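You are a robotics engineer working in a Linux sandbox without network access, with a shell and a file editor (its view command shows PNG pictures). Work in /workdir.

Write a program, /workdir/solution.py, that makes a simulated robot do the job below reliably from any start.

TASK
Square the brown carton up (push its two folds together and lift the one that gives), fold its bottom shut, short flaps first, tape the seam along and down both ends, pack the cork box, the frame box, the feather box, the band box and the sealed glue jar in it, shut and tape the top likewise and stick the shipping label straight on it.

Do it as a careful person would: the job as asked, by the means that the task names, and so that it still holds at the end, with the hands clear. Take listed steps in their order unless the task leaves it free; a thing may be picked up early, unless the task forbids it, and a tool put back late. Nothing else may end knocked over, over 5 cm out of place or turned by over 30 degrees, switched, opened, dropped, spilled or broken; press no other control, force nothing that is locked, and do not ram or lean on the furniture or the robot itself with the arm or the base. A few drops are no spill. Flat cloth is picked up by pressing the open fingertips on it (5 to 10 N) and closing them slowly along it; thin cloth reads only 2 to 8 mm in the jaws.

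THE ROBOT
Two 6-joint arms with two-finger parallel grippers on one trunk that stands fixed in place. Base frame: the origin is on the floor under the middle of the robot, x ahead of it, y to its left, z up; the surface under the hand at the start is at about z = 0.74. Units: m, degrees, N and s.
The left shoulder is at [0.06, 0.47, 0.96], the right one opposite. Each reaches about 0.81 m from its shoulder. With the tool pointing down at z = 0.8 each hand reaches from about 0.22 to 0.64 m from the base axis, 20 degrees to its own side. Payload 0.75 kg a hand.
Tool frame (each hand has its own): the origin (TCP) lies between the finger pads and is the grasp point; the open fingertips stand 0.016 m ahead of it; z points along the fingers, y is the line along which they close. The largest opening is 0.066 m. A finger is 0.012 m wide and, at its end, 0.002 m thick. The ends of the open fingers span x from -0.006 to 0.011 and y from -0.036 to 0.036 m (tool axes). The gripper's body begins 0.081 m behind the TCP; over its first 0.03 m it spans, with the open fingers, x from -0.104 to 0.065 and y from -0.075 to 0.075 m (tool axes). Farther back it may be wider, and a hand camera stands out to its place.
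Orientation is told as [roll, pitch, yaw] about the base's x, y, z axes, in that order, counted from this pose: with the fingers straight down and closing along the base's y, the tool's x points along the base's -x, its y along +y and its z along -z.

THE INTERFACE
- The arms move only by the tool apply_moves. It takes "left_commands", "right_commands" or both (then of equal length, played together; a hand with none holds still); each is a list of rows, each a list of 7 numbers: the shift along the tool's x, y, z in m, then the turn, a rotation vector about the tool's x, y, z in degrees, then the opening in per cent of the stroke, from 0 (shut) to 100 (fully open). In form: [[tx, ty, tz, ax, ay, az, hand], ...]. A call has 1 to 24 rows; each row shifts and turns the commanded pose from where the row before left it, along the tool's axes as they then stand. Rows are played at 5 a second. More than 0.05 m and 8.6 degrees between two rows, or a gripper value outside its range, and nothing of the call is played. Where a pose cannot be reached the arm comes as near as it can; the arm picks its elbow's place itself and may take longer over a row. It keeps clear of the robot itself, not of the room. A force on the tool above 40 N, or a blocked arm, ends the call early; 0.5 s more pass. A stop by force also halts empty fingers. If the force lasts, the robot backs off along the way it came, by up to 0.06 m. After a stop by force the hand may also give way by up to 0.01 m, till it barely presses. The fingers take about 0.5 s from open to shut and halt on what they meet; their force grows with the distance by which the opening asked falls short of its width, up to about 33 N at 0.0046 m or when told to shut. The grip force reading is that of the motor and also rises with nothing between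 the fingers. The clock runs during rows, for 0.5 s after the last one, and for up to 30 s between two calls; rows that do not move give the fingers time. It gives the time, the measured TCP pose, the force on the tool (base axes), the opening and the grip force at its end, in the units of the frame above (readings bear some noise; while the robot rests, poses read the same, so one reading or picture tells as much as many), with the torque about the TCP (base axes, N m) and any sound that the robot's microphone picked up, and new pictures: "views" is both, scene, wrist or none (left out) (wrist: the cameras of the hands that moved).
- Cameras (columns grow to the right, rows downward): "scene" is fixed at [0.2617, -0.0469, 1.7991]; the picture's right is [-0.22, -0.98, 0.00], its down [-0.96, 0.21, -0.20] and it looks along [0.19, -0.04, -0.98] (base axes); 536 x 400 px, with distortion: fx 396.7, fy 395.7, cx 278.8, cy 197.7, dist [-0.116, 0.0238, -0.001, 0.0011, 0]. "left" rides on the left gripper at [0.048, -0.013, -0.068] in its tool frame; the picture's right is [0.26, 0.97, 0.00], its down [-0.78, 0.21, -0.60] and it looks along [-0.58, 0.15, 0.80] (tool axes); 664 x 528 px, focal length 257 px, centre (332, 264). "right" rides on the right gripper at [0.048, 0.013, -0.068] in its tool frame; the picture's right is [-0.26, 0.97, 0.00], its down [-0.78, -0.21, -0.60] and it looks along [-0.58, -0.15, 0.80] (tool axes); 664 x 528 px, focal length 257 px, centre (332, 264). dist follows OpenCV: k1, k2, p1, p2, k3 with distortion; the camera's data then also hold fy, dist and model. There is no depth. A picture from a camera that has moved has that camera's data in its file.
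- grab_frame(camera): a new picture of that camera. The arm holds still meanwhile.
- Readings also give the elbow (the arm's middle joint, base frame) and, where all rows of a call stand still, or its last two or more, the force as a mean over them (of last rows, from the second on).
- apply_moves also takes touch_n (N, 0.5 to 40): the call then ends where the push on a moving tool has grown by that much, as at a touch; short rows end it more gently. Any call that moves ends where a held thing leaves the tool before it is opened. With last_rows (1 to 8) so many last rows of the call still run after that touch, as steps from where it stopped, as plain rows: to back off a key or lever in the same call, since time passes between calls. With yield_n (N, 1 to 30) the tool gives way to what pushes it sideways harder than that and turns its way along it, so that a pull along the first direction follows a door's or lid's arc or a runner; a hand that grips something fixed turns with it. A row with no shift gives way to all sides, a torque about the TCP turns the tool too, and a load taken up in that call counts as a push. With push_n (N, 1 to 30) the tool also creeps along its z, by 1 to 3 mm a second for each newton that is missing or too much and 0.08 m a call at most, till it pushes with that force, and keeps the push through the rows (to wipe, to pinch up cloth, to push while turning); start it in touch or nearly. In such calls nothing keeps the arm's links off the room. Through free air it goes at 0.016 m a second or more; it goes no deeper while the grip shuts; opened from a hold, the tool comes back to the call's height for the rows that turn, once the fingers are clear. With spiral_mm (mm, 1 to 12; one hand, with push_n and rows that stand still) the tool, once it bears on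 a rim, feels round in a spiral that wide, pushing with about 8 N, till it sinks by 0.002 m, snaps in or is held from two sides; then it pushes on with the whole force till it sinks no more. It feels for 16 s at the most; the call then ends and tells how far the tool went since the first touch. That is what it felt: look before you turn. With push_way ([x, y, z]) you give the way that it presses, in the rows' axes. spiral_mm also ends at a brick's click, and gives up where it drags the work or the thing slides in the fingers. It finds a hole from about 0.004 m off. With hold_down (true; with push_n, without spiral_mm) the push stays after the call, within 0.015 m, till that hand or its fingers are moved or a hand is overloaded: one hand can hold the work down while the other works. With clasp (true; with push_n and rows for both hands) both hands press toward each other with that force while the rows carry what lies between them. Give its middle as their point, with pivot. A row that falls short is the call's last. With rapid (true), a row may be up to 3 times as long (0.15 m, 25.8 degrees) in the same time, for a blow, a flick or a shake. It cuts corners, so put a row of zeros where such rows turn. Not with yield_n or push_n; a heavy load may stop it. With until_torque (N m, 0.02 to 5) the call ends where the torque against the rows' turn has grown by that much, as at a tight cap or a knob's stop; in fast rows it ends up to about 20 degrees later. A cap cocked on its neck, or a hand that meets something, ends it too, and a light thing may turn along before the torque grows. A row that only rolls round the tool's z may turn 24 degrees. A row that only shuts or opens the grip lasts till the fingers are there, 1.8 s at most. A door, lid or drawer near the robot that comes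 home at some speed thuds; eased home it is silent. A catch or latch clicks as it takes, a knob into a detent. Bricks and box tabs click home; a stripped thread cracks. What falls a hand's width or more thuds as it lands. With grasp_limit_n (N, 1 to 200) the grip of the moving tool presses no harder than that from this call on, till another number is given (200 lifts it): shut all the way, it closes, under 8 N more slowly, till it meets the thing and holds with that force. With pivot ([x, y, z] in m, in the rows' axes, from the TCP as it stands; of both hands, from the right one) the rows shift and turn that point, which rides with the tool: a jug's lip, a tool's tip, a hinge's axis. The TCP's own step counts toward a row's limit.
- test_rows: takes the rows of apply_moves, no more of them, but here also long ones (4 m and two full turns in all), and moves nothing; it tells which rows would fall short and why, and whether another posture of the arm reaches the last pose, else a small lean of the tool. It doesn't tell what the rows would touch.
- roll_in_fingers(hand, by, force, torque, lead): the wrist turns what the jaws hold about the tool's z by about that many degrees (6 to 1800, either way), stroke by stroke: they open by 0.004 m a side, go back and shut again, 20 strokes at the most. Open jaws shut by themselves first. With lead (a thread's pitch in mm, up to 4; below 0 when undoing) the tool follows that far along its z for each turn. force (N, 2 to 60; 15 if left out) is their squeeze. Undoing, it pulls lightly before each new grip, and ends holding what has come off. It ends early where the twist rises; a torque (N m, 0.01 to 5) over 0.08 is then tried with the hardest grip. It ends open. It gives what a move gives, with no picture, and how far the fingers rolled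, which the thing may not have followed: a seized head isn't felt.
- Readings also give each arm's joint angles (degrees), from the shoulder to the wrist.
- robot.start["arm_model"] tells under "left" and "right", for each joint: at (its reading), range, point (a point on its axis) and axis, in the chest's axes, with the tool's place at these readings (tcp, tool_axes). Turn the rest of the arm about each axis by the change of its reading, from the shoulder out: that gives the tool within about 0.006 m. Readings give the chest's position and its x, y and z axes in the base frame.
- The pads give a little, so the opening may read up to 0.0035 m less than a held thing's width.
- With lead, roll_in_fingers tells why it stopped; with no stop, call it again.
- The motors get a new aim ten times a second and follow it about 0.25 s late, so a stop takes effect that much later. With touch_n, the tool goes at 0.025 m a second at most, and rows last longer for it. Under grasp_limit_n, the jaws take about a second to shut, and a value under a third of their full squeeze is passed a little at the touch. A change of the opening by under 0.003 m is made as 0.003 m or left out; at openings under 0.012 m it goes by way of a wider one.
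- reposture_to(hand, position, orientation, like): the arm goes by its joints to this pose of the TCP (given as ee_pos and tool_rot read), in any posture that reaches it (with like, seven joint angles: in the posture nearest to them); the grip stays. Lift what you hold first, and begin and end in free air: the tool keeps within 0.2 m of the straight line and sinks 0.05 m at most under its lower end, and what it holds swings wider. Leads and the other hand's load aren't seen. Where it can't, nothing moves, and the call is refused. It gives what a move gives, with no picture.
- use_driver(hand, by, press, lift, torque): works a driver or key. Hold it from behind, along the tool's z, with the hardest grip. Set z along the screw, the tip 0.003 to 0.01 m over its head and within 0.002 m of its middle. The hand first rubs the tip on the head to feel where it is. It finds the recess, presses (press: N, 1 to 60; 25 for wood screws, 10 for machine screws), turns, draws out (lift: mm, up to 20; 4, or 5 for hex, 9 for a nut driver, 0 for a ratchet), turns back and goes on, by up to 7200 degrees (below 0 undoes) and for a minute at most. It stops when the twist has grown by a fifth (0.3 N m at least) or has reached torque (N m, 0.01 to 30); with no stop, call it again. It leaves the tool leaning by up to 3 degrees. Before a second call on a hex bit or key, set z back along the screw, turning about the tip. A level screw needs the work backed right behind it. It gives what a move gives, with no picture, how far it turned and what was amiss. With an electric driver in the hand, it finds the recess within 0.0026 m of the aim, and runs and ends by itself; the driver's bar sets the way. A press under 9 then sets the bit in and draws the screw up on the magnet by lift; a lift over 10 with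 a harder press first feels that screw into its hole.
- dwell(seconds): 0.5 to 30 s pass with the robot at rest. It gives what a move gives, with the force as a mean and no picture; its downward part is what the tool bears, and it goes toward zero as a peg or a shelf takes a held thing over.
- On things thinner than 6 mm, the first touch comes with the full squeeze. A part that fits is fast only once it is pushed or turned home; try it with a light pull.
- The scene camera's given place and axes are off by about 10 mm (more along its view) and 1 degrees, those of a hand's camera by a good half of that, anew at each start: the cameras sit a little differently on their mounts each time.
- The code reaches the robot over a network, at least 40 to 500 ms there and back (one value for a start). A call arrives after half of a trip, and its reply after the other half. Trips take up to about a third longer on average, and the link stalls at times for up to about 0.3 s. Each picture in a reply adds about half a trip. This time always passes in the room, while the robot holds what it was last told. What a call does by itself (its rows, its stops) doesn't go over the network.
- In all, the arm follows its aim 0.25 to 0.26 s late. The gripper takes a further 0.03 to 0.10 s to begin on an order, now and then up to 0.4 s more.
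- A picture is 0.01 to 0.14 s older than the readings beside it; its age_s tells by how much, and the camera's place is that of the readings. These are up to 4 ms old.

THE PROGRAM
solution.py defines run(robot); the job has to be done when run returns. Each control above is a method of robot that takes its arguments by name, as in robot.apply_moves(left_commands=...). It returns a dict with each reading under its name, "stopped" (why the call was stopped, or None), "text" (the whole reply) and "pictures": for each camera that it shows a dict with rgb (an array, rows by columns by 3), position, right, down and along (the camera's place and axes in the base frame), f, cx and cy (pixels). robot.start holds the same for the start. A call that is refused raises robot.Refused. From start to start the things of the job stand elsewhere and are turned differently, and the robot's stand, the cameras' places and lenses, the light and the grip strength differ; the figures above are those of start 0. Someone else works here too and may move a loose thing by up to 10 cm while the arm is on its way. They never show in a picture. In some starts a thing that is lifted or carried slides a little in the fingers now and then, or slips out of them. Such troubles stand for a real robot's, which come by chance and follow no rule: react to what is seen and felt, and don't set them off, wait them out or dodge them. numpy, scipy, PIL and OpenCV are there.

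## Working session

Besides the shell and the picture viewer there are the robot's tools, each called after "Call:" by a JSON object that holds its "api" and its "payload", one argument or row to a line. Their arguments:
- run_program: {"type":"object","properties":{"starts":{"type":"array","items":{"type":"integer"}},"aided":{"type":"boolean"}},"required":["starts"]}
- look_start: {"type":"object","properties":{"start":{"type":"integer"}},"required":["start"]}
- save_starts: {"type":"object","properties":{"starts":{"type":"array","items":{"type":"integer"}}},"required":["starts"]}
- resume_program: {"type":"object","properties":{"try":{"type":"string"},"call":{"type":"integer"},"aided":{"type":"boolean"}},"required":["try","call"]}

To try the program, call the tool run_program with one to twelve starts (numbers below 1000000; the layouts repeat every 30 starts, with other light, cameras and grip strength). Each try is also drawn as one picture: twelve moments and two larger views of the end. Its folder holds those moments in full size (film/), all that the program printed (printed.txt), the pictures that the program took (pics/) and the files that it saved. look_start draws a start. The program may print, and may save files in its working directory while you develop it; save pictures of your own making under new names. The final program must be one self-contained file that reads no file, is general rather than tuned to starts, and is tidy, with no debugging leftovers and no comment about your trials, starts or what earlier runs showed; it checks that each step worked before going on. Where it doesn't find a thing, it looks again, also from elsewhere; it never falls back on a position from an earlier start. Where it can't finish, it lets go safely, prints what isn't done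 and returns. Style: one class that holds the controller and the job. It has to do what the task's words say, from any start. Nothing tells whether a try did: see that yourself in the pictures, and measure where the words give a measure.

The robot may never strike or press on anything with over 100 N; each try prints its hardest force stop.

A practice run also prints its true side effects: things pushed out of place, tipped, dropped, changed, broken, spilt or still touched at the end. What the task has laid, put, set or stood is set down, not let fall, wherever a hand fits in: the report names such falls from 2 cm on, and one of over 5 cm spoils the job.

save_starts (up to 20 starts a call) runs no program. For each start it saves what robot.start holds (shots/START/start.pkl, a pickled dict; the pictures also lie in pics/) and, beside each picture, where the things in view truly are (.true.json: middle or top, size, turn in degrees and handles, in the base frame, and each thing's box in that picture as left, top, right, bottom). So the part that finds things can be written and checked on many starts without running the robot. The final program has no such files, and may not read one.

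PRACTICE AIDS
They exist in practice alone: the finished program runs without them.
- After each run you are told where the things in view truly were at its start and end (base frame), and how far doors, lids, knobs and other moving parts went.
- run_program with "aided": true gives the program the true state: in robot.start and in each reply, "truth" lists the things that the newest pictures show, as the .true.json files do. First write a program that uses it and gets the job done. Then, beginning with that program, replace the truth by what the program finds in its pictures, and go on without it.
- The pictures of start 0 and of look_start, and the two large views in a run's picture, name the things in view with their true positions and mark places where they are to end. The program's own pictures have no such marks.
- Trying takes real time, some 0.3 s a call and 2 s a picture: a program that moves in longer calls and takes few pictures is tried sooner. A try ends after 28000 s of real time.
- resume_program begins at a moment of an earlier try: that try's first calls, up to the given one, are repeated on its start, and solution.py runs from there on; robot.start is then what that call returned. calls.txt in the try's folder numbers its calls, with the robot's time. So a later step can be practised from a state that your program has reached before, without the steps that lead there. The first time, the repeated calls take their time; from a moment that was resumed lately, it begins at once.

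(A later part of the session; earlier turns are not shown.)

```bash
cd /workdir && cat src/50_vision.py src/60_goods.py src/90_run.py
```

```text
    # ------------------------------------------------------------------ seeing

    def look(self, *cameras):
        """New views from cameras, taken with the arms at rest."""
        hands = [hand for hand in HANDS if hand in cameras]
        if hands:
            self.play({hand: [self.goal(hand)] for hand in hands}, views='both' if 'scene' in cameras else 'wrist')
        pictures = (self.reply if hands else self.robot.grab_frame(camera='scene'))['pictures']
        views = []
        for camera in cameras:
            shot = pictures[camera]
            told = axes(vec(*shot['along']), vec(*shot['down']), shot['position'])
            views.append(self.situate({
                'camera': camera, 'rgb': np.asarray(shot['rgb'], np.uint8), 'lens': vec(*shot.get('dist', [0] * 5)),
                'matrix': np.array([[shot['f'], 0, shot['cx'] - 0.5],
                                    [0, shot.get('fy', shot['f']), shot['cy'] - 0.5], [0, 0, 1]]),
                'told': told if camera == 'scene' else np.linalg.solve(self.read_pose(camera), told),
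                'read': {hand: self.joints(hand) - self.offset[hand] for hand in HANDS},
                'gaps': {hand: self.gap(hand) for hand in HANDS}}))
        return views

    def camera_pose(self, view):
        camera = view['camera']
        pose = view['told'] @ self.mount[camera]
        if camera == 'scene':
            return pose
        return self.base[camera] @ forward(camera, view['read'][camera] + self.offset[camera])[0] @ pose

    def situate(self, view):
        """Adds the camera's true pose, its colour balance and the arms' places to a view."""
        arms = [arm_spheres(hand, (view['read'][hand] + self.offset[hand])[None], hand_spheres(view['gaps'][hand]))
                for hand in HANDS]
        spheres = np.vstack([arm[0][0] for arm in arms]), np.hstack([arm[1] for arm in arms])
        return {**view, 'pose': self.camera_pose(view), 'gains': self.gains[view['camera']], 'arms': spheres}

    def aim_camera(self, hand, target, azimuth, slope=55, away=0.28):
        """Brings a hand's camera to where it sees a point clear of the fingers, looking about that way."""
        sight = vec(-0.15, 0.05 * SIDE[hand], 1)
        poses, costs = [], []
        for swing, rise, stretch, roll in itertools.product((0, 25, -25, 50, -50, 80, -80), (0, 12, -12, -24),
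                                                            (1, 1.3, 1.7), range(-90, 91, 30)):
            pose = shift(target) @ pointing(azimuth + swing, slope + rise, roll) @ shift(-away * stretch * Z)
            poses.append([pose @ np.linalg.inv(axes(sight, Y, (0.048, -0.012 * SIDE[hand], -0.068)))])
            costs.append(0.1 * abs(swing) + 0.2 * abs(rise) + 12 * (stretch - 1) + 0.02 * abs(roll))
        self.move(hand, poses[self.choose(hand, poses, np.array(costs), enough=30)[0]][0], STROKE)

    def calibrate(self):
        """Finds the joints' offsets and the cameras' true places from many views of the table."""
        self.park(*HANDS)
        views = self.look('scene')
        for hand in HANDS:
            room, postures = self.gauge(hand), []
            while len(postures) < 13:
                point = self.random.uniform((0.28, -0.1, 0.94), (0.55, 0.45, 1.1)) * (1, SIDE[hand], 1)
                target = self.random.uniform((0.45, -0.2, 0.76), (0.7, 0.15, 0.76))
                roll = self.random.uniform(-30, 30) + 14 * (len(postures) - 6)
                q = self.posture(hand, axes(target - point, Y, point) @ turn(Z, roll) @ turn(Y, 25), 1)
                if self.leeway(hand, q) > 14 and room(q[None]).min() > 0.05:
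                    postures.append(q)
            for q in postures:
                self.travel(hand, q)
                views += self.look(hand)
            self.park(hand)
        points = self.adjust(views)
        for camera in self.gains:
            self.gains[camera] = colour_balance(view['rgb'] for view in views if view['camera'] == camera)
        return [self.situate(view) for view in views], points

    def adjust(self, views):
        """Fits the arms' and cameras' errors to the features that the views share; gives the features' places."""
        seen_in, track, rays = feature_tracks(views)
        arm = np.r_[1, 1, 1, 2, 2, 3, [0.005] * 3, [0.6] * 3, [0.003] * 3, 0.4, 0.4, 0]
        spread = np.r_[arm, arm, 0.01, 0.01, 0.02, 1, 1, 1]

        def solve(x, weights):
            errors = x * spread
            for hand, (offset, mount, base) in zip(HANDS, errors[:36].reshape(2, 3, 6)):
                self.offset[hand], self.mount[hand] = offset, motion(mount)
                self.base[hand] = shift(shoulder(hand)) @ motion(base) @ shift(-shoulder(hand))
            self.mount['scene'] = motion(errors[36:])
            return triangulate(np.array([self.camera_pose(view) for view in views])[seen_in], track, rays, weights)

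        x, weights = np.zeros(len(spread)), np.ones(len(track))
        for tolerance in 0.004 * vec(30, 20, 10, 6, 4, 3, 2, 1.5, 1, 1, 1, 1):
            for _ in range(4):
                _, miss, depth = solve(x, weights)
                trust = 1 / (1 + (norm(miss) / tolerance) ** 2)
                weights = (trust / np.maximum(depth, 0.1)) ** 2
            scale, miss = trust[:, None] / (1.5 * tolerance), solve(x, weights)[1]
            nudged = np.array([solve(x + 0.01 * e, weights)[1] for e in np.eye(len(x))])
            slopes = ((nudged - miss) * scale * 100).reshape(len(x), -1)
            x -= np.linalg.solve(slopes @ slopes.T + np.eye(len(x)), slopes @ (miss * scale).ravel() + x)
        points, miss, _ = solve(x, weights)
        if np.median(norm(miss)) > 0.003:
            raise RuntimeError('the views do not agree on where the cameras are')
        return points[np.bincount(track, norm(miss) < 0.003) >= 4]

    def fit(self, name, views, pose, spread, frame=None, reaches=(0.03, 0.02, 0.012, 0.006, 0.004, 0.003)):
        """Fits a thing's outline to views; gives the share of it that is confirmed, its pose and its bends.

        `spread` tells how far each of these may be off: shift and turn in `frame`, then the carton's bends.
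        """
        spread = np.pad(np.asarray(spread, float), (0, 15 - len(spread)))
        free = np.flatnonzero(spread)
        frame = shift(pose[:3, 3]) if frame is None else frame
        inner, others = np.linalg.solve(frame, pose), self.obstacles([name])

        def model(x):
            step = np.zeros(15)
            step[free] = x * spread[free]
            moved, bends = frame @ motion(step) @ inner, self.bends + step[6:]
            return {colour: moved @ boxes for colour, boxes in self.parts(name, bends).items()}, moved, bends

        x, share = np.zeros(len(free)), 0.0
        samples = {colour: edge_points(boxes, 0.009 if name in (CARTON, GUN) else 0.005)
                   for colour, boxes in self.parts(name).items() if colour}
        for reach in reaches:
            parts, nudged = model(x)[0], [model(x + 0.001 * e)[0] for e in np.eye(len(x))]
            normal, pull, confirmed, total = np.eye(len(x)), -x, 0, 8
            for colour, (index, places, _) in samples.items():
                screens = np.concatenate([others, *(boxes for key, boxes in parts.items() if key != colour)])
                moved = np.array([on_boxes(other[colour], index, places) for other in nudged])
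                for view in views:
                    chosen, pixels, normals = outline(view, parts[colour], samples[colour], screens)
                    if len(chosen) < 4:
                        continue
                    size = norm(moved[0, chosen] - view['pose'][:3, 3]).mean() / view['matrix'][0, 0]
                    span = int(np.clip(reach / size, 3, 40))
                    miss, clarity = nearest_edges(view, colour, pixels, normals, span)
                    slopes = ((project(view, moved[:, chosen]) - pixels) * normals).sum(-1) * 1000
                    weights = np.where(clarity > 0.2, clarity, 0) / (1 + (3 * miss / span) ** 2) ** 2 * 2 / span
                    normal, pull = normal + (slopes * weights) @ slopes.T, pull + slopes @ (weights * miss)
                    confirmed += ((clarity > 0.2) & (np.abs(miss) < max(1.3, 0.002 / size))).sum()
                    total += len(chosen)
            x, share = x + np.linalg.solve(normal, pull), confirmed / total
        return (share, *model(x)[1:])

    def search(self, name, views, stance, yaws, spread):
        """The best fit of a thing anywhere on the table; `stance` is its pose over the origin before any yaw."""
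        parts, scores = self.parts(name), np.zeros((len(yaws), *GRID.shape[:2]))
        for colour in filter(None, parts):
            heights = wireframe(stance @ parts[colour])[:, 2]
            levels, width = ((0.15, 0.9), 21) if name == CARTON and np.ptp(heights) > 0.06 else ((0.5,), 7)
            votes = np.min([top_view(views, colour, heights.min() + level * np.ptp(heights), np.array(self.fixtures))
                            for level in levels], 0)
            for score, yaw in zip(scores, yaws):
                inside = footprint(parts, colour, turn(Z, yaw) @ stance)
                ring = cv2.dilate(inside, np.ones((width, width))) - inside
                score += cv2.filter2D(votes, -1, inside / inside.sum() - ring / ring.sum(), borderType=0)
        scores[:, (GRID[..., 0] < self.edges[0] - 0.02) | (GRID[..., 1] > self.edges[1] + 0.02)] = 0
        best = (0.0, None, None)
        for _ in range(6):
            k, i, j = np.unravel_index(scores.argmax(), scores.shape)
            scores[max(k - 2, 0):k + 3, norm(GRID - GRID[i, j]) < 0.04] = 0
            scores[:, norm(GRID - GRID[i, j]) < 0.04] *= 0.7
            share, pose, bends = self.fit(name, views, shift(GRID[i, j]) @ turn(Z, yaws[k]) @ stance, spread)
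            if 0.3 < share < 0.6:
                share, pose, bends = self.fit(name, views, pose, spread)
            strayed = norm((pose - {**self.fallen, **self.place}.get(name, pose))[:2, 3])
            doubt = 0.15 * (strayed > 0.15 and name in self.place) + 0.2 * (strayed > 0.6)
            best = max(best, (share - doubt, pose, bends), key=first)
            if best[0] > 0.72 or scores.max() < 0.15:
                break
        return best

    def resting(self, attitude, name=CARTON):
        """A thing's pose when it rests on the table over the origin."""
        corners = [apply(box, CORNERS) for box in attitude @ self.body(name)]
        return raised(attitude, self.table - np.min(corners, (0, 1))[2])

    def stances(self, name):
        """The ways in which a thing may rest on the table, each with the yaws that tell its poses apart."""
        if name == CARTON and name in self.place:
            others = ((0, np.arange(40, 220, 10)), (90, np.arange(-180, 180, 10)), (180, np.arange(-150, 30, 10)))
            return [(shift(self.place[name][:3, 3] * (-1, -1, 0)) @ self.place[name], np.arange(-80, 81, 10)),
                    *((self.resting(turn(X, angle)), yaws) for angle, yaws in others
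                      if self.bends[0] > 20 and not self.packed and abs(cos(angle) - self.place[name][2, 2]) > 0.03
                      and (angle < 180 or self.bends[5] > 45))]
        rest = shift((self.table + RESTING[name]) * Z)
        if name == CARTON:
            return [(rest @ turn(X, 90), np.arange(-170, 0, 10))]
        yaws = bearing(self.place.get(name, rest)[:3, 0]) + np.arange(-90, 270 if name == GUN else 90, 10)
        lost = name in self.fallen and name not in self.place
        return [(rest, np.zeros(1) if name == JAR else yaws),
                *((self.resting(attitude, name), yaws) for attitude in FALLEN.get(name, ()) if lost)]

    def refit(self, name, views, spread):
        """Fits a thing where it is thought to be; the unshut carton also with other angles between its walls."""
        best, bends = self.fit(name, views, self.place[name], spread), self.bends
        swinging = spread in (LYING, HANGING) and bends[1:].max() < 45
        for skew in bends[0] + vec(14, -14, 28, -28):
            if swinging and best[0] < 0.7 and skew > 0:
                self.bends = np.r_[skew, bends[1:]]
                best = max(best, self.fit(name, views, self.place[name], spread), key=first)
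        self.bends = bends
        return best

    def find(self, name, views, spread=ON_TABLE):
        """Brings a thing's place up to date from views, wherever it now is; tells whether it was seen."""
        found = (0.0,)
        if name in self.place:
            share, pose, bends = self.refit(name, views, spread)
            steadied = name == CARTON and any(self.force[hand].any() or self.clamped(hand) and hand not in self.held
                                              for hand in HANDS)
            found = share + 0.2 * steadied, pose, bends
        for k, (stance, yaws) in enumerate(self.stances(name)):
            if found[0] < ((0.6, 0.4) if name == CARTON else (0.72, 0.9))[k > 0]:
                found = max(found, self.search(name, views, stance, yaws, spread), key=first)
        if found[0] < (0.4 if name in self.fallen else 0.5):
            return False
        _, self.place[name], self.bends = found
        if name == LABEL:
            self.place[FEEDER] = self.place[LABEL]
        return True

    def look_around(self):
        """Views of the whole table, from above and from the hands that are free."""
        free = [hand for hand in HANDS if not (self.force[hand].any() or self.clamped(hand))]
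        self.stand_back(*free)
        views = self.look('scene')
        for hand, target in itertools.product(free, (vec(0.42, 0, 0), vec(0.48, 0.28, 0))):
            self.aim_camera(hand, target * (1, SIDE[hand], 1) + self.table * Z, -45 * SIDE[hand], away=0.35)
            views += self.look(hand)
            self.park(hand)
        return views

    def see(self, name, cameras=('scene', *HANDS), spread=ON_TABLE):
        """Looks at a thing, if need be from elsewhere; tells how far it is from where it was thought to be."""
        before = self.place.get(name, np.eye(4))
        if self.find(name, self.look(*cameras), spread):
            step = between(before, self.place[name])
            return norm(step[:3]) + 0.001 * norm(step[3:]) * (name != JAR)
        if not self.find(name, self.look_around(), spread):
            raise RuntimeError(f'the {name} is not to be seen')
        return np.inf

    def seek_fallen(self, name):
        """Finds a thing that has slipped out of the fingers."""
        self.fallen[name] = self.place.pop(name, self.fallen[name])
        spot = vec(*self.fallen[name][:2, 3], self.table)
        hand = LEFT if spot[1] > 0 else RIGHT
        views = self.look_around()
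        self.aim_camera(hand, spot, -45 * SIDE[hand], 75, 0.32)
        views += self.look(hand)
        self.park(hand)
        if not self.find(name, views, (0.03, 0.03, 0.01, 4, 4, 15)):
            raise RuntimeError(f'the {name} has fallen and is not to be seen')

    def review(self):
< truncated lines 250-284 >
...[:, 0]) / tolerance) ** 2)
            plane = np.linalg.lstsq(terms * trust[:, None], points[:, 0] * trust, rcond=None)[0]
        right, left = np.percentile(points[trust > 0.5, 1], (2, 98)) + (-0.08, 0.03)
        middle = vec(0, (right + left) / 2, self.table + 0.13)
        middle[0] = plane @ (1, *middle[1:])
        self.fixtures.append(axes(vec(1, *-plane[1:]), Y, middle) @ block(0.05 * Z, (0.32, left - right, 0.1)))

    # ------------------------------------------------------------------ carrying things

    def pick(self, hand, name, grasp, width, limit=14):
        """Takes a thing up with the tool at `grasp` in its frame; False if it is no longer where it was."""
        self.move(hand, raised(self.place[name] @ grasp, 0.07), STROKE)
        if self.see(name, (hand, 'scene')) > 0.015:
            return False
        self.go(hand, raised(self.place[name] @ grasp, 0.04), 0.008)
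        self.trim(hand)
        if self.see(name, (hand,)) > 0.015:
            return False
        self.go(hand, raised(self.place[name] @ grasp, 0.033), 0.004)
        self.go(hand, self.place[name] @ grasp, 0.006)
        self.grip(hand, 0, grasp_limit_n=limit)
        if abs(self.gap(hand) + 0.001 - width) > 0.005:
            self.grip(hand, STROKE, grasp_limit_n=200)
            self.go_by(hand, 0.07 * Z)
            return False
        self.held[hand] = name, np.linalg.inv(grasp)
        if name != GUN:
            self.go_by(hand, 0.06 * Z, 0.01)
        return True

    def check_grip(self, hand, *cameras):
        """Sees how a thing has slid between the pads; tells whether it was seen there."""
        name, grip = self.held[hand]
        views = self.look(*cameras or [hand])
        if self.has_lost(hand):
            raise RuntimeError(f'the {name} slipped out of the fingers')
        tool, share = self.tool(hand), 0.0
        slide, droops, slips = (0.004, (0, -6, -12, 6), GUN_SLIPS) if name == GUN else (0.01, (0,), (0,))
        for k, slip in enumerate(slips):
            for droop in droops if k == 0 or share < 0.55 else ():
                found = self.fit(name, views, tool @ turn(Y, droop) @ grip @ shift(slip),
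                                 (slide, 0.0005, slide, 0.5, 10, 0.5), tool)
                if found[0] > share + 0.03 * bool(k):
                    share, pose, _ = found
        if share > 0.4:
            self.held[hand] = name, np.linalg.solve(tool, pose)
        self.trace('grip %.2f %s' % (share, (between(grip, self.held[hand][1]) * np.repeat([1e3, 1], 3)).round()), name)
        return share > 0.4

    def holding_at(self, hand, pose):
        """The tool pose that brings the held thing to a pose."""
        return pose @ np.linalg.inv(self.held[hand][1])

    def let_go(self, hand, opening=STROKE):
        name = self.held[hand][0]
        self.place[name] = self.pose_of(name)
        del self.held[hand]
        self.grip(hand, opening, grasp_limit_n=200)

    def put(self, hand, pose):
        """Sets the held thing down on the table."""
        self.move(hand, self.holding_at(hand, raised(pose, 0.06)))
        self.check_grip(hand, 'scene', hand)
        self.lower(hand, pose)

    def lower(self, hand, pose):
        name = self.held[hand][0]
        self.go(hand, self.holding_at(hand, raised(pose, 0.018)), 0.01)
        self.trim(hand)
        self.go(hand, self.holding_at(hand, pose), 0.005)
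        self.let_go(hand)
        self.place[name] = pose
        self.go_by(hand, 0.07 * Z, 0.015)
        self.see(name, (hand, 'scene'))

    def plan_carry(self, hand, name, poses, costs):
        """The cheapest way for a hand to bring one of the goods to one of the poses.

        Gives the cost, the tool's pose on the thing before and after the fingers square it, its width and the pose.
        """
        size, options = SIZES[name], []
        yaws = range(0, 360, 20) if name == JAR else range(0, 360, 90 if size[0] < 0.061 else 180)
        for yaw, slope, (lean, twist) in itertools.product(yaws, (90, 80, 70, 60, 50, 42),
                                                           ((0, 0), (13, 0), (-13, 0), (0, 18), (0, -18))):
            width = size[0] if yaw % 180 == 90 else size[1]
            if not (lean or twist) or width < 0.056 and name != JAR:
                tip = (0.008 + 0.0004 * abs(lean) - size[2] / 2) * Z + 0.01 * cos(slope) * heading(yaw)
                grasp = tip_at(tip, pointing(yaw, slope))
                options.append((0.05 * abs(80 - slope) + 3 * (width > 0.058) + 80 * width * bool(lean or twist),
                                turn(heading(yaw), lean) @ turn(Z, twist) @ grasp, grasp, width))
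        margins = np.minimum(self.margins(hand, self.place[name] @ [option[1] for option in options], [name]), 9)
        ranked = [(cost - min(margin, 8 * margin - 28), *rest)
                  for margin, (cost, *rest) in zip(margins, options) if margin > -1]
        best = (np.inf, None, None, None, None)
        for cost, taking, grasp, width in sorted(ranked, key=first)[:4] if len(poses) else ():
            paths = np.stack([raised(poses @ grasp, height) for height in np.linspace(0, 0.07, 4)], 1)
            k, margin = self.choose(hand, paths, costs, STROKE, [name], enough=9)
            if margin > 2:
                best = min(best, (cost + costs[k] - margin, taking, grasp, width, poses[k]), key=first)
        return best

    def free_places(self, name, spot, keep_out=(), within=1.0):
        """The poses in which one of the goods could stand on the table, and what each costs."""
        cells = GRID[::4, ::4].reshape(-1, 3)
        cells = cells[(norm(cells[:, :2] - spot) < within) & (cells[:, 0] < 0.62)]
        rest = (self.table + SIZES[name][2] / 2) * Z
        boxes = np.array([*self.obstacles([name]), *keep_out, self.place[LABEL] @ block(0.01 * X, (0.19, 0.15, 0.2)),
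                          self.place[GUN] @ block((-0.2, 0.0315, 0), (0.3, 0.115, 0.2))])
        poses, costs = [], []
        for yaw in range(0, 360, 30):
            points = cells[:, None] + rest + wireframe(turn(Z, yaw) @ self.body(name))
            room = np.min([distance(points, box[None]).min((1, 2)) for box in boxes], 0)
            inside = (points[..., 0].min(1) > self.edges[0]) & (points[..., 1].max(1) < self.edges[1])
            for cell, spare in zip(cells[inside & (room > 0.008)], room[inside & (room > 0.008)]):
                poses.append(shift(cell + rest) @ turn(Z, yaw))
                costs.append(40 * norm(cell[:2] - spot) + 150 * max(cell[0] - 0.54, 0) - 250 * min(spare, 0.03))
        return np.reshape(poses, (-1, 4, 4)), np.array(costs)

    def ferry(self, name, spot, keep_out, onward=None):
        """Moves one of the goods to the free place nearest to a spot; tells whether there was a way.

        With `onward` grasps, it has to be a place from which the right hand can take it with one of them.
        """
        for _ in range(4):
            poses, costs = self.free_places(name, spot, keep_out, 1 if onward is None else 0.16)
            if onward is not None:
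                suited = self.margins(RIGHT, poses[:, None] @ onward[::len(onward) // 2], [name, LEFT]).max(1) > 9
                poses, costs = poses[suited], costs[suited]
            plans = {hand: self.plan_carry(hand, name, poses, costs) for hand in HANDS}
            hand = min(plans, key=lambda hand: plans[hand][0])
            _, taking, grasp, width, pose = plans[hand]
            if grasp is None:
                return False
            self.park(OTHER[hand])
            if self.pick(hand, name, taking, width):
                self.held[hand] = name, np.linalg.inv(grasp)
                self.put(hand, pose)
                return True
        raise RuntimeError(f'the {name} cannot be picked up')

    def put_aside(self, hand):
        """Sets one of the goods down on the nearest free place."""
        name = self.held[hand][0]
        poses, costs = self.free_places(name, self.place[name][:2, 3])
        paths = np.stack([self.holding_at(hand, raised(poses, height)) for height in (0, 0.03, 0.06)], 1)
        self.put(hand, poses[self.choose(hand, paths, costs, STROKE, enough=12)[0]])

    def lay_flat(self, name):
        """Tips a box that has fallen on its long edge over; from any other side the fingers can turn it."""
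        def stroke(way, azimuth, slope):
            return [tip_at(top + way * ahead * normal + up * Z, pointing(azimuth, slope))
                    for ahead, up in ((-0.045, 0.05), (-0.045, -0.028), (0.035, 0))]

        for _ in range(2):
            if name not in (CORKS, FEATHERS) or abs(self.place[name][2, 1]) < 0.7 or self.in_carton(name):
                return
            normal, top = self.place[name][:3, 2], self.place[name][:3, 3] + SIZES[name][1] / 2 * Z
            hand, inward = LEFT if top[1] > 0 else RIGHT, normal[:2] @ unit((0.5, -0.1) - top[:2])
            over, beside, beyond = stroke(*self.best(
                hand, itertools.product((-1, 1), range(-90, 91, 30), (85, 70, 55)), stroke,
                lambda way, azimuth, slope: -8 * way * inward - 0.1 * slope, opening=0, skip=[name]))
            self.move(hand, over, 0)
            self.go(hand, beside, 0.015)
            self.go(hand, beyond, 0.005)
            self.go_by(hand, 0.07 * Z)
            self.park(hand)
            self.seek_fallen(name)

    def in_the_way(self, boxes, room=0.0):
        return [name for name in GOODS if name not in self.packed
                and distance(wireframe(self.place[name] @ self.body(name)), np.array(boxes)).min() < room]

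    def hand_room(self, pose, opening):
        """Boxes round those parts of a hand that come low enough to meet the goods."""
        spheres = hand_spheres(opening)
        return [block(centre, [2 * radius + 0.02] * 3) for centre, radius
                in zip(apply(pose, spheres[:, :3]), spheres[:, 3]) if centre[2] - radius < self.table + 0.05]

    def make_room(self, boxes):
        """Moves the goods that stand in the boxes aside."""
        for _ in range(8):
            self.park(*HANDS)
            self.review()
            names = sorted(self.in_the_way(boxes), key=lambda name: -self.place[name][1, 3])
            if not any(self.ferry(name, SIDING, boxes) for name in names):
                break
        if self.in_the_way(boxes, -0.02):
            raise RuntimeError('there is no room to work on the table')


    # ------------------------------------------------------------------ the job

    def release_carton(self, hand):
        """Lowers the carton to the table, unless the other hand still has it, and lets go of its flap."""
        pose = self.pose_of(CARTON)
        if not self.clamped(OTHER[hand]):
            self.go_by(hand, self.resting(pose)[:3, 3] - pose[:3, 3], 0.005)
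            self.place[CARTON] = self.resting(pose)
        self.leave_flap(hand)

    def clear_hand(self, hand):
        """Sets down what a hand holds and takes it off the work."""
        if self.has_lost(hand):
            name, _ = self.held.pop(hand)
            if name != CARTON:
                self.fallen[name] = self.tool(hand)
                del self.place[name]
            self.grip(hand, 0.03, grasp_limit_n=200)
            self.go_by(hand, np.clip(self.table + 0.1 - self.tool(hand)[2, 3], 0, 0.06) * Z)
        elif self.clamped(hand) and self.held.get(hand, (CARTON,))[0] == CARTON:
            self.release_carton(hand)
        self.withdraw(hand)
        name = self.held.get(hand, (None,))[0]
        if name == GUN:
            self.put_gun_back()
        elif name in GOODS:
            self.put_aside(hand)
        self.park(hand)

    def let_go_safely(self):
        """Clears both hands, an empty one first, however often that is interrupted."""
        waiting = sorted(HANDS, key=self.held.__contains__)
        for hand in waiting * 3:
            if hand in waiting:
                try:
                    self.forget_aims()
                    self.clear_hand(hand)
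                    waiting.remove(hand)
                except (RuntimeError, self.robot.Refused) as trouble:
                    print(f'While clearing the {hand} hand: {trouble}.')

    def take_stock(self):
        """Finds out how a mishap has left the carton and the loose things."""
        pose, expected = self.place[CARTON], self.bends[[0, 1, 3]]
        spread, shapes = LYING, [(skew, 0, 0) for skew in (55, 90, 20)]
        if self.upright():
            self.place[CARTON] = self.standing(pose[:2, 3], bearing(pose[:3, 0]))
        if abs(expected[0] - 90) < 7:
            spread = STANDING if self.upright() else LYING
            shapes = [(90, 53, 53), (90, -12, 53), (90, -12, -12), (90, 90, 90), (75, -12, -12), (105, -12, -12)]
        if not self.find(CARTON, self.look('scene'), spread):
            views = self.look_around()
            for shape in (expected, *shapes, expected):
                self.bends[[0, 1, 3]] = shape
                if self.find(CARTON, views, spread):
                    break
            else:
                raise RuntimeError('the carton is not to be seen')
        for name in self.fallen.keys() - self.packed:
            self.seek_fallen(name)
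            self.lay_flat(name)
        self.review()
        if self.upright() and self.bends[[1, 3]].min() < 70:
            self.see_long_flaps()

    def attempt(self, step, tries=5):
        """Does a step; after a mishap the hands let go, the table is looked over and the step is taken up again."""
        for k in range(1, tries + 1):
            try:
                if k > 1 and CARTON in self.place:
                    self.take_stock()
                return step()
            except (RuntimeError, self.robot.Refused) as trouble:
                print(f'Mishap: {trouble}.')
                self.trace('MISHAP')
                self.let_go_safely()
                if k == tries:
                    raise

    def steps(self):
        return [('find the things', self.survey), ('open the carton', self.open_carton),
                ('square the carton up', self.square_walls), ('fold the short bottom flaps', self.fold_short_flaps),
                ('shut and tape the bottom', self.seal), ('turn the carton over', self.turn_over),
                *((f'pack the {name}', functools.partial(self.pack, name)) for name in SLOTS),
                ('fold the short top flaps', self.fold_short_flaps), ('shut and tape the top', self.seal),
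                ('lay the label on', self.lay_label), ('rub the label down', self.rub_label)]

    def run(self):
        steps = self.steps()
        for k, (_, step) in enumerate(steps):
            try:
                self.attempt(step)
            except (RuntimeError, self.robot.Refused) as trouble:
                print(f'Gave up, because {trouble}. Not done: {", ".join(what for what, _ in steps[k:])}.')
                return
        print('The carton is packed, taped and labelled.')


def run(robot):
    CartonPacker(robot).run()
```

```bash
cd /workdir && for s in 311 317 321 310; do echo == $s; cat runs/123_start$s/printed.txt | cut -c1-200 | head -20; ls runs/123_start$s; wc -l runs/123_start$s/calls.txt; done; cat tools/up.py; cat src/dev.py
```

```text
== 311
Mishap: a move ended early (stopped in row 13 (right hand): the held thing left the tool; the commanded pose is now the measured one).
Mishap: the right hand has no room to work.
Mishap: the right hand has no room to work.
Mishap: the right hand has no room to work.
Mishap: the right hand has no room to work.
Gave up, because the right hand has no room to work. Not done: shut and tape the top, lay the label on, rub the label down.
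calls.txt
film
film.png
pics
printed.txt
solution.py
768 runs/123_start311/calls.txt
== 317
Mishap: a move ended early (stopped in row 12 (left hand): the force on the tool passed its limit at 40 N (the readings are from after the stop); the commanded pose is now the measured one).
Mishap: the glue jar is not to be seen.
Mishap: the glue jar is not to be seen.
Mishap: the glue jar is not to be seen.
Mishap: the glue jar is not to be seen.
Gave up, because the glue jar is not to be seen. Not done: open the carton, square the carton up, fold the short bottom flaps, shut and tape the bottom, turn the carton over, pack the cork box, pack t
calls.txt
film
film.png
pics
printed.txt
solution.py
201 runs/123_start317/calls.txt
== 321
Mishap: a move ended early (stopped in row 14 (right hand): the held thing left the tool; the commanded pose is now the measured one).
The carton is packed, taped and labelled.
calls.txt
film
film.png
pics
printed.txt
solution.py
820 runs/123_start321/calls.txt
== 310
Mishap: the glue jar has not got to its place in the carton.
The carton is packed, taped and labelled.
calls.txt
film
film.png
pics
printed.txt
solution.py
849 runs/123_start310/calls.txt
"""up.py run call[slr]... : pictures of a clean run"""
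import sys,re,glob,os,cv2,numpy as np
S=int(os.environ.get('S',300)); ims=[]
for a in sys.argv[1:]:
    if ':' in a: run,a=a.split(':')
    n,c=re.match(r'(-?\d+)(\w*)',a).groups()
    for cam in ('scene','left','right'):
        if cam[0] in (c or 'slr'):
            fs=sorted(glob.glob(f'/workdir/runs/{run}/pics/*_{cam}.png'),key=lambda f:int(os.path.basename(f).split('_')[0]))
            fs=[fs[int(n)]] if int(n)<0 else [f for f in fs if int(os.path.basename(f).split('_')[0])==int(n)]
            for f in fs:
                im=cv2.imread(f)
                if cam=='scene' and not os.environ.get('WIDE'): im=im[100:320,170:445]
                im=cv2.resize(im,(S*5//4,S),interpolation=cv2.INTER_AREA if len(im)>S else cv2.INTER_CUBIC)
                cv2.putText(im,run.split('start')[1]+':'+os.path.basename(f)[:-4],(3,14),0,.45,(0,255,255),1); ims.append(im)
C=min(len(ims),int(os.environ.get('C',1500//(S*5//4)))); ims+=[0*ims[0]]*(-len(ims)%C)
cv2.imwrite('/workdir/tmp/a.png',np.vstack([np.hstack(ims[i:i+C]) for i in range(0,len(ims),C)]))

import pickle, time, traceback, zlib, resource
np.set_printoptions(precision=3, suppress=True, linewidth=200)
F = lambda v, k=1: ','.join('%.0f' % (x * k) for x in v)
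TRUE = {CARTON: 'brown carton', GUN: 'red tape gun', JAR: 'sealed glue jar'}


class Spy:
    def __init__(s, robot):
        s.r, s.start, s.Refused, s.n, s.T, s.hist = robot, robot.start, robot.Refused, 0, {}, []

    def __getattr__(s, name):
        def call(**k):
            r = getattr(s.r, name)(**k); s.n += 1
            if r.get('truth'): s.T = {t['name']: t for t in r['truth']}
            s.hist.append((s.n, {a: b for a, b in r.items() if a != 'pictures'}, dict(s.P.aim), [f.name for f in traceback.extract_stack()][-8:]))
            x = [l[:160] for l in r['text'].split('\n') if not l.startswith(('time_s', 'left_', 'right_', 'chest', 'left joints allow', 'right joints allow', 'stops so far', 'heard: rip'))]
            if x and name != 'grab_frame': print('  NOTE', s.n, *x)
            return r
        return call


class Dev(CartonPacker):
    sh = np.zeros(3); views = []; fits = []; marks = {}

    def true_carton(s):
        T = {k.replace('brown carton ', ''): t for k, t in s.robot.T.items() if 'brown carton' in k}
        a = [180 - t['now'] if k == 'back wall' else t['now'] for k, t in T.items() if 'wall' in k]
        if len(T) < 4 or not a: return None
        d, o = vec(cos(a[0]), 0, sin(a[0])), vec(sin(a[0]), 0, -cos(a[0])); A, P = [], []
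        W = {'front': -.075 * d - .00175 * Z, 'back': .075 * d + .00175 * Z, 'left': -.105 * X - .00175 * o, 'right': .105 * X + .00175 * o}
        for k, t in T.items():
            w = k.split()
            if k == 'brown carton': A.append(W['front']); P.append(t['centre'])
            elif w[-1] == 'wall': A.append(W[w[0]]); P.append(t['centre'])
            elif w[-1] == 'flap': A.append(W[w[0]] + Y * (.0505 if w[0] in ('front', 'back') else .047) * (1 if w[1] == 'top' else -1)); P.append(t['pivot'])
        A, P = np.array(A), np.array(P); R = Rotation.align_vectors(P - P.mean(0), A - A.mean(0))[0].as_matrix()
        return P.mean(0) - R @ A.mean(0) + s.sh, R, a[0], ' '.join(k[0] + k.split()[1][0] + '%.0f' % t['now'] for k, t in sorted(T.items(), key=lambda x: x[0].split()[1:2]) if 'flap' in k and abs(t['now']) > 2)

    def err(s, name):
        p = s.pose_of(name)
        if name == CARTON:
            t = s.true_carton()
            if not t: return '?'
            return f'at {F(t[0], 1e3)}/{bearing(t[1][:, 0]):.0f} nz{np.degrees(np.arcsin(t[1][2, 1])):.0f} err {F(p[:3, 3] - t[0], 1e3)}/{wrap(bearing(p[:3, 0]) - bearing(t[1][:, 0]), 180):.1f} sq {t[2]:.0f}({s.bends[0]:.0f}) {t[3]}'
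        t = s.robot.T.get(TRUE.get(name, name))
        if not t: return '?'
        if name == LABEL: return f"yaw {t['yaw'] + 90:.0f}({bearing(p[:3, 0]):.1f}) off {F((vec(*t['centre']) + s.sh - p[:3, 3]) @ p[:3, :3], 1e3)} tilt{t['tilt']} {t['foot_top_z']}"
        return f"err {F(apply(p, vec(-.1405, .0495, 0) * (name == GUN)) - t['centre'] - s.sh, 1e3)}/{wrap(bearing(p[:3, 0]) - t['yaw'], 90) * (name != JAR):.0f}" + f" tilt{t['tilt']}" * bool(t['tilt'])

    def trace(s, tag='', name=CARTON):
        if not isinstance(s.robot, Spy): return
        if tag == 'MISHAP': import sys; tag += ' ' + ' '.join(f'{f.name}:{f.lineno}' for f in traceback.extract_tb(sys.exc_info()[2])[1:])
        if s.err(name) == '?' and 'truth' in s.robot.start: s.robot.grab_frame(camera='scene')
        print(' ', s.robot.n, tag, s.err(name), *[h[0] + ' e' + F(s.tool(h)[:3, 3] - s.goal(h)[:3, 3], 1e3) + ' F' + F(s.reply[h + '_ft_force']) for h in HANDS if abs(s.goal(h)[1, 3]) < .55])

    def look(s, *c):
        V = super().look(*c)
        for v in V: v['id'] = len(s.views); s.views.append({**v, 'n': s.robot.n, 'rgb': cv2.imencode('.png', v['rgb'])[1], 'truth': s.robot.T})
        return V

    def state(s): return pickle.dumps({k: v for k, v in s.__dict__.items() if k not in ('robot', 'reply')})

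    def fit(s, name, views, *a, **k):
        r = super().fit(name, views, *a, **k); s.share = r[0]
        s.fits.append((s.robot.n, name, [v['id'] for v in views], a, k, r, s.state())); return r

    def see(s, name, *a, **k):
        n = len(s.fits); r = super().see(name, *a, **k)
        print(' ', s.robot.n, 'see', name[:5], 'sh%.2f x%d d%.0f' % (s.share, len(s.fits) - n, r * 1e3), s.err(name)); return r

    def survey(s):
        super().survey(); T = {k: t for v in s.views for k, t in v['truth'].items()}
        if T:
            s.sh = np.mean([s.place[n][:3, 3] - T[TRUE.get(n, n)]['centre'] for n in (*GOODS, LABEL)], 0); s.robot.T = T
            print('  sh', F(s.sh, 1e3), 'edges', s.edges, *[n[:3] + ' ' + s.err(n) for n in s.place if n != FEEDER])


def run(robot):
    spy = Spy(robot); spy.P = P = Dev(spy); k0 = 0
    if globals().get('STATE'):
        k0, spy.n, st = pickle.loads(zlib.decompress(STATE)); P.__dict__.update(pickle.loads(st))
    try:
        if 'main' in globals(): k0 = k = main(P) or 99
        for k, (what, step) in list(enumerate(P.steps()))[k0:]:
            P.marks[k] = (k, spy.n, P.state())
            if k >= globals().get('STOP', 99): break
            print('STEP', k, what, 'call', spy.n, time.strftime('%X'), 'cpu %d' % time.process_time(), 'pics', len(P.views)); P.attempt(step) if globals().get('RETRY') else step()
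        else: P.marks[k + 1] = (k + 1, spy.n, P.state()); print('ALL DONE', spy.n)
    except Exception as e:
        print('ERR', spy.n, repr(e)[:200], [f'{f.name}:{f.lineno}' for f in traceback.extract_tb(e.__traceback__)][1:])
    print('END', time.strftime('%X'), 'cpu %d' % time.process_time(), 'pics', len(P.views), 'MB', resource.getrusage(0).ru_maxrss >> 10, 'gripN', max(h[1].get('right_gripper_force', 0) for h in spy.hist)); pickle.dump(P.marks, open('marks.pkl', 'wb')); pickle.dump((P.views, P.fits, spy.hist), open('log.pkl', 'wb')); print(' ' * 2500)
```

```bash
cd /workdir && sed -n 248,292p src/50_vision.py; cut -c1-150 runs/123_start317/calls.txt | sed -n 60,100p; ls runs/123_start317/pics | head -80 | tr '\n' ' '
```

```text
    def review(self):
        """Checks from above that the loose things are still where they were."""
        views = self.look('scene')
        for name in (GUN, LABEL, *GOODS):
            if name not in self.packed and not self.holds(name):
                points = wireframe(self.place[name] @ self.body(name))
                if (in_sight(views[0], points, self.obstacles([name])).mean() > 0.7
                        and self.fit(name, views, self.place[name], [1e-5], reaches=[0.008])[0] < 0.35):
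                    self.find(name, views)

    def survey(self):
        """Calibrates, then finds the table and everything on it."""
        views, points = self.calibrate()
        self.unknown = []
        names = (CARTON, LABEL, GUN, *GOODS)
        missing = [name for name in names if not self.find(name, views, (0.03, 0.03, 0.01, 0, 0, 15))]
        if len(missing) == len(names):
            raise RuntimeError('nothing is to be seen on the table')
        self.table = np.percentile([self.place[n][2, 3] - RESTING[n] for n in names if n not in missing], 70)
        for name in self.place:
            self.place[name][2, 3] = self.table + RESTING.get(name, RESTING[LABEL])
        green = top_view(views, 'table', self.table, self.obstacles()) > 0.5
        self.edges = vec(GRID[green.sum(1) > 30, 0, 0].min(), GRID[0, green.sum(0) > 20, 1].max())
        self.fence_off(points[(np.abs(points - (0.78, -0.1, self.table + 0.19)) < (0.22, 0.5, 0.1)).all(1)])
        for name in missing:
            self.see(name)
        self.fixtures.append(block((0.5, self.place[GUN][1, 3] - 0.36, self.table), (0.6, 0.4, 0.16)))

    def fence_off(self, points):
        """Makes an obstacle of the board that stands behind the work, from the features on it."""
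        if len(points) < 15:
            return
        terms = np.c_[np.ones(len(points)), points[:, 1:]]
        plane = vec(np.median(points[:, 0]), 0, 0)
        for tolerance in np.geomspace(0.06, 0.01, 12):
            trust = 1 / (1 + ((terms @ plane - points[:, 0]) / tolerance) ** 2)
            plane = np.linalg.lstsq(terms * trust[:, None], points[:, 0] * trust, rcond=None)[0]
        right, left = np.percentile(points[trust > 0.5, 1], (2, 98)) + (-0.08, 0.03)
        middle = vec(0, (right + left) / 2, self.table + 0.13)
        middle[0] = plane @ (1, *middle[1:])
        self.fixtures.append(axes(vec(1, *-plane[1:]), Y, middle) @ block(0.05 * Z, (0.32, left - right, 0.1)))

60 122.9 s apply_moves
61 153.1 s grab_frame
62 167.6 s apply_moves
63 168.4 s apply_moves
64 168.5 s grab_frame
65 173.5 s apply_moves
66 174.3 s apply_moves
67 176.3 s apply_moves
68 177.4 s apply_moves
69 179.0 s apply_moves
70 180.7 s apply_moves
71 186.1 s apply_moves
72 191.6 s apply_moves
73 193.2 s apply_moves
74 194.6 s apply_moves
75 195.5 s apply_moves
76 213.3 s apply_moves
77 213.5 s grab_frame
78 217.2 s apply_moves
79 222.7 s apply_moves
80 226.0 s apply_moves
81 226.8 s apply_moves
82 228.9 s apply_moves
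83 230.0 s apply_moves
84 231.4 s apply_moves
85 232.7 s apply_moves
86 233.7 s apply_moves
87 235.3 s apply_moves
88 237.8 s apply_moves
89 238.7 s apply_moves
90 240.0 s apply_moves
91 241.9 s apply_moves
92 242.9 s apply_moves
93 244.4 s apply_moves
94 246.2 s apply_moves
95 249.3 s apply_moves
96 251.4 s apply_moves
97 256.9 s apply_moves
98 260.1 s apply_moves
99 261.0 s reposture_to
100 264.9 s apply_moves
000_left.json 000_left.png 000_right.json 000_right.png 000_scene.json 000_scene.png 006_scene.json 006_scene.png 009_left.json 009_left.png 011_left.json 011_left.png 014_left.json 014_left.png 017_left.json 017_left.png 019_left.json 019_left.png 022_left.json 022_left.png 024_left.json 024_left.png 027_left.json 027_left.png 029_left.json 029_left.png 032_left.json 032_left.png 035_left.json 035_left.png 037_left.json 037_left.png 040_left.json 040_left.png 046_right.json 046_right.png 048_right.json 048_right.png 051_right.json 051_right.png 054_right.json 054_right.png 056_right.json 056_right.png 059_right.json 059_right.png 061_right.json 061_right.png 064_right.json 064_right.png 066_right.json 066_right.png 069_right.json 069_right.png 071_right.json 071_right.png 074_right.json 074_right.png 076_right.json 076_right.png 079_scene.json 079_scene.png 083_scene.json 083_scene.png 085_right.json 085_right.png 085_scene.json 085_scene.png 095_right.json 095_right.png 095_scene.json 095_scene.png 098_scene.json 098_scene.png 103_left.json 103_left.png 103_right.json 103_right.png 103_scene.json 103_scene.png 
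```

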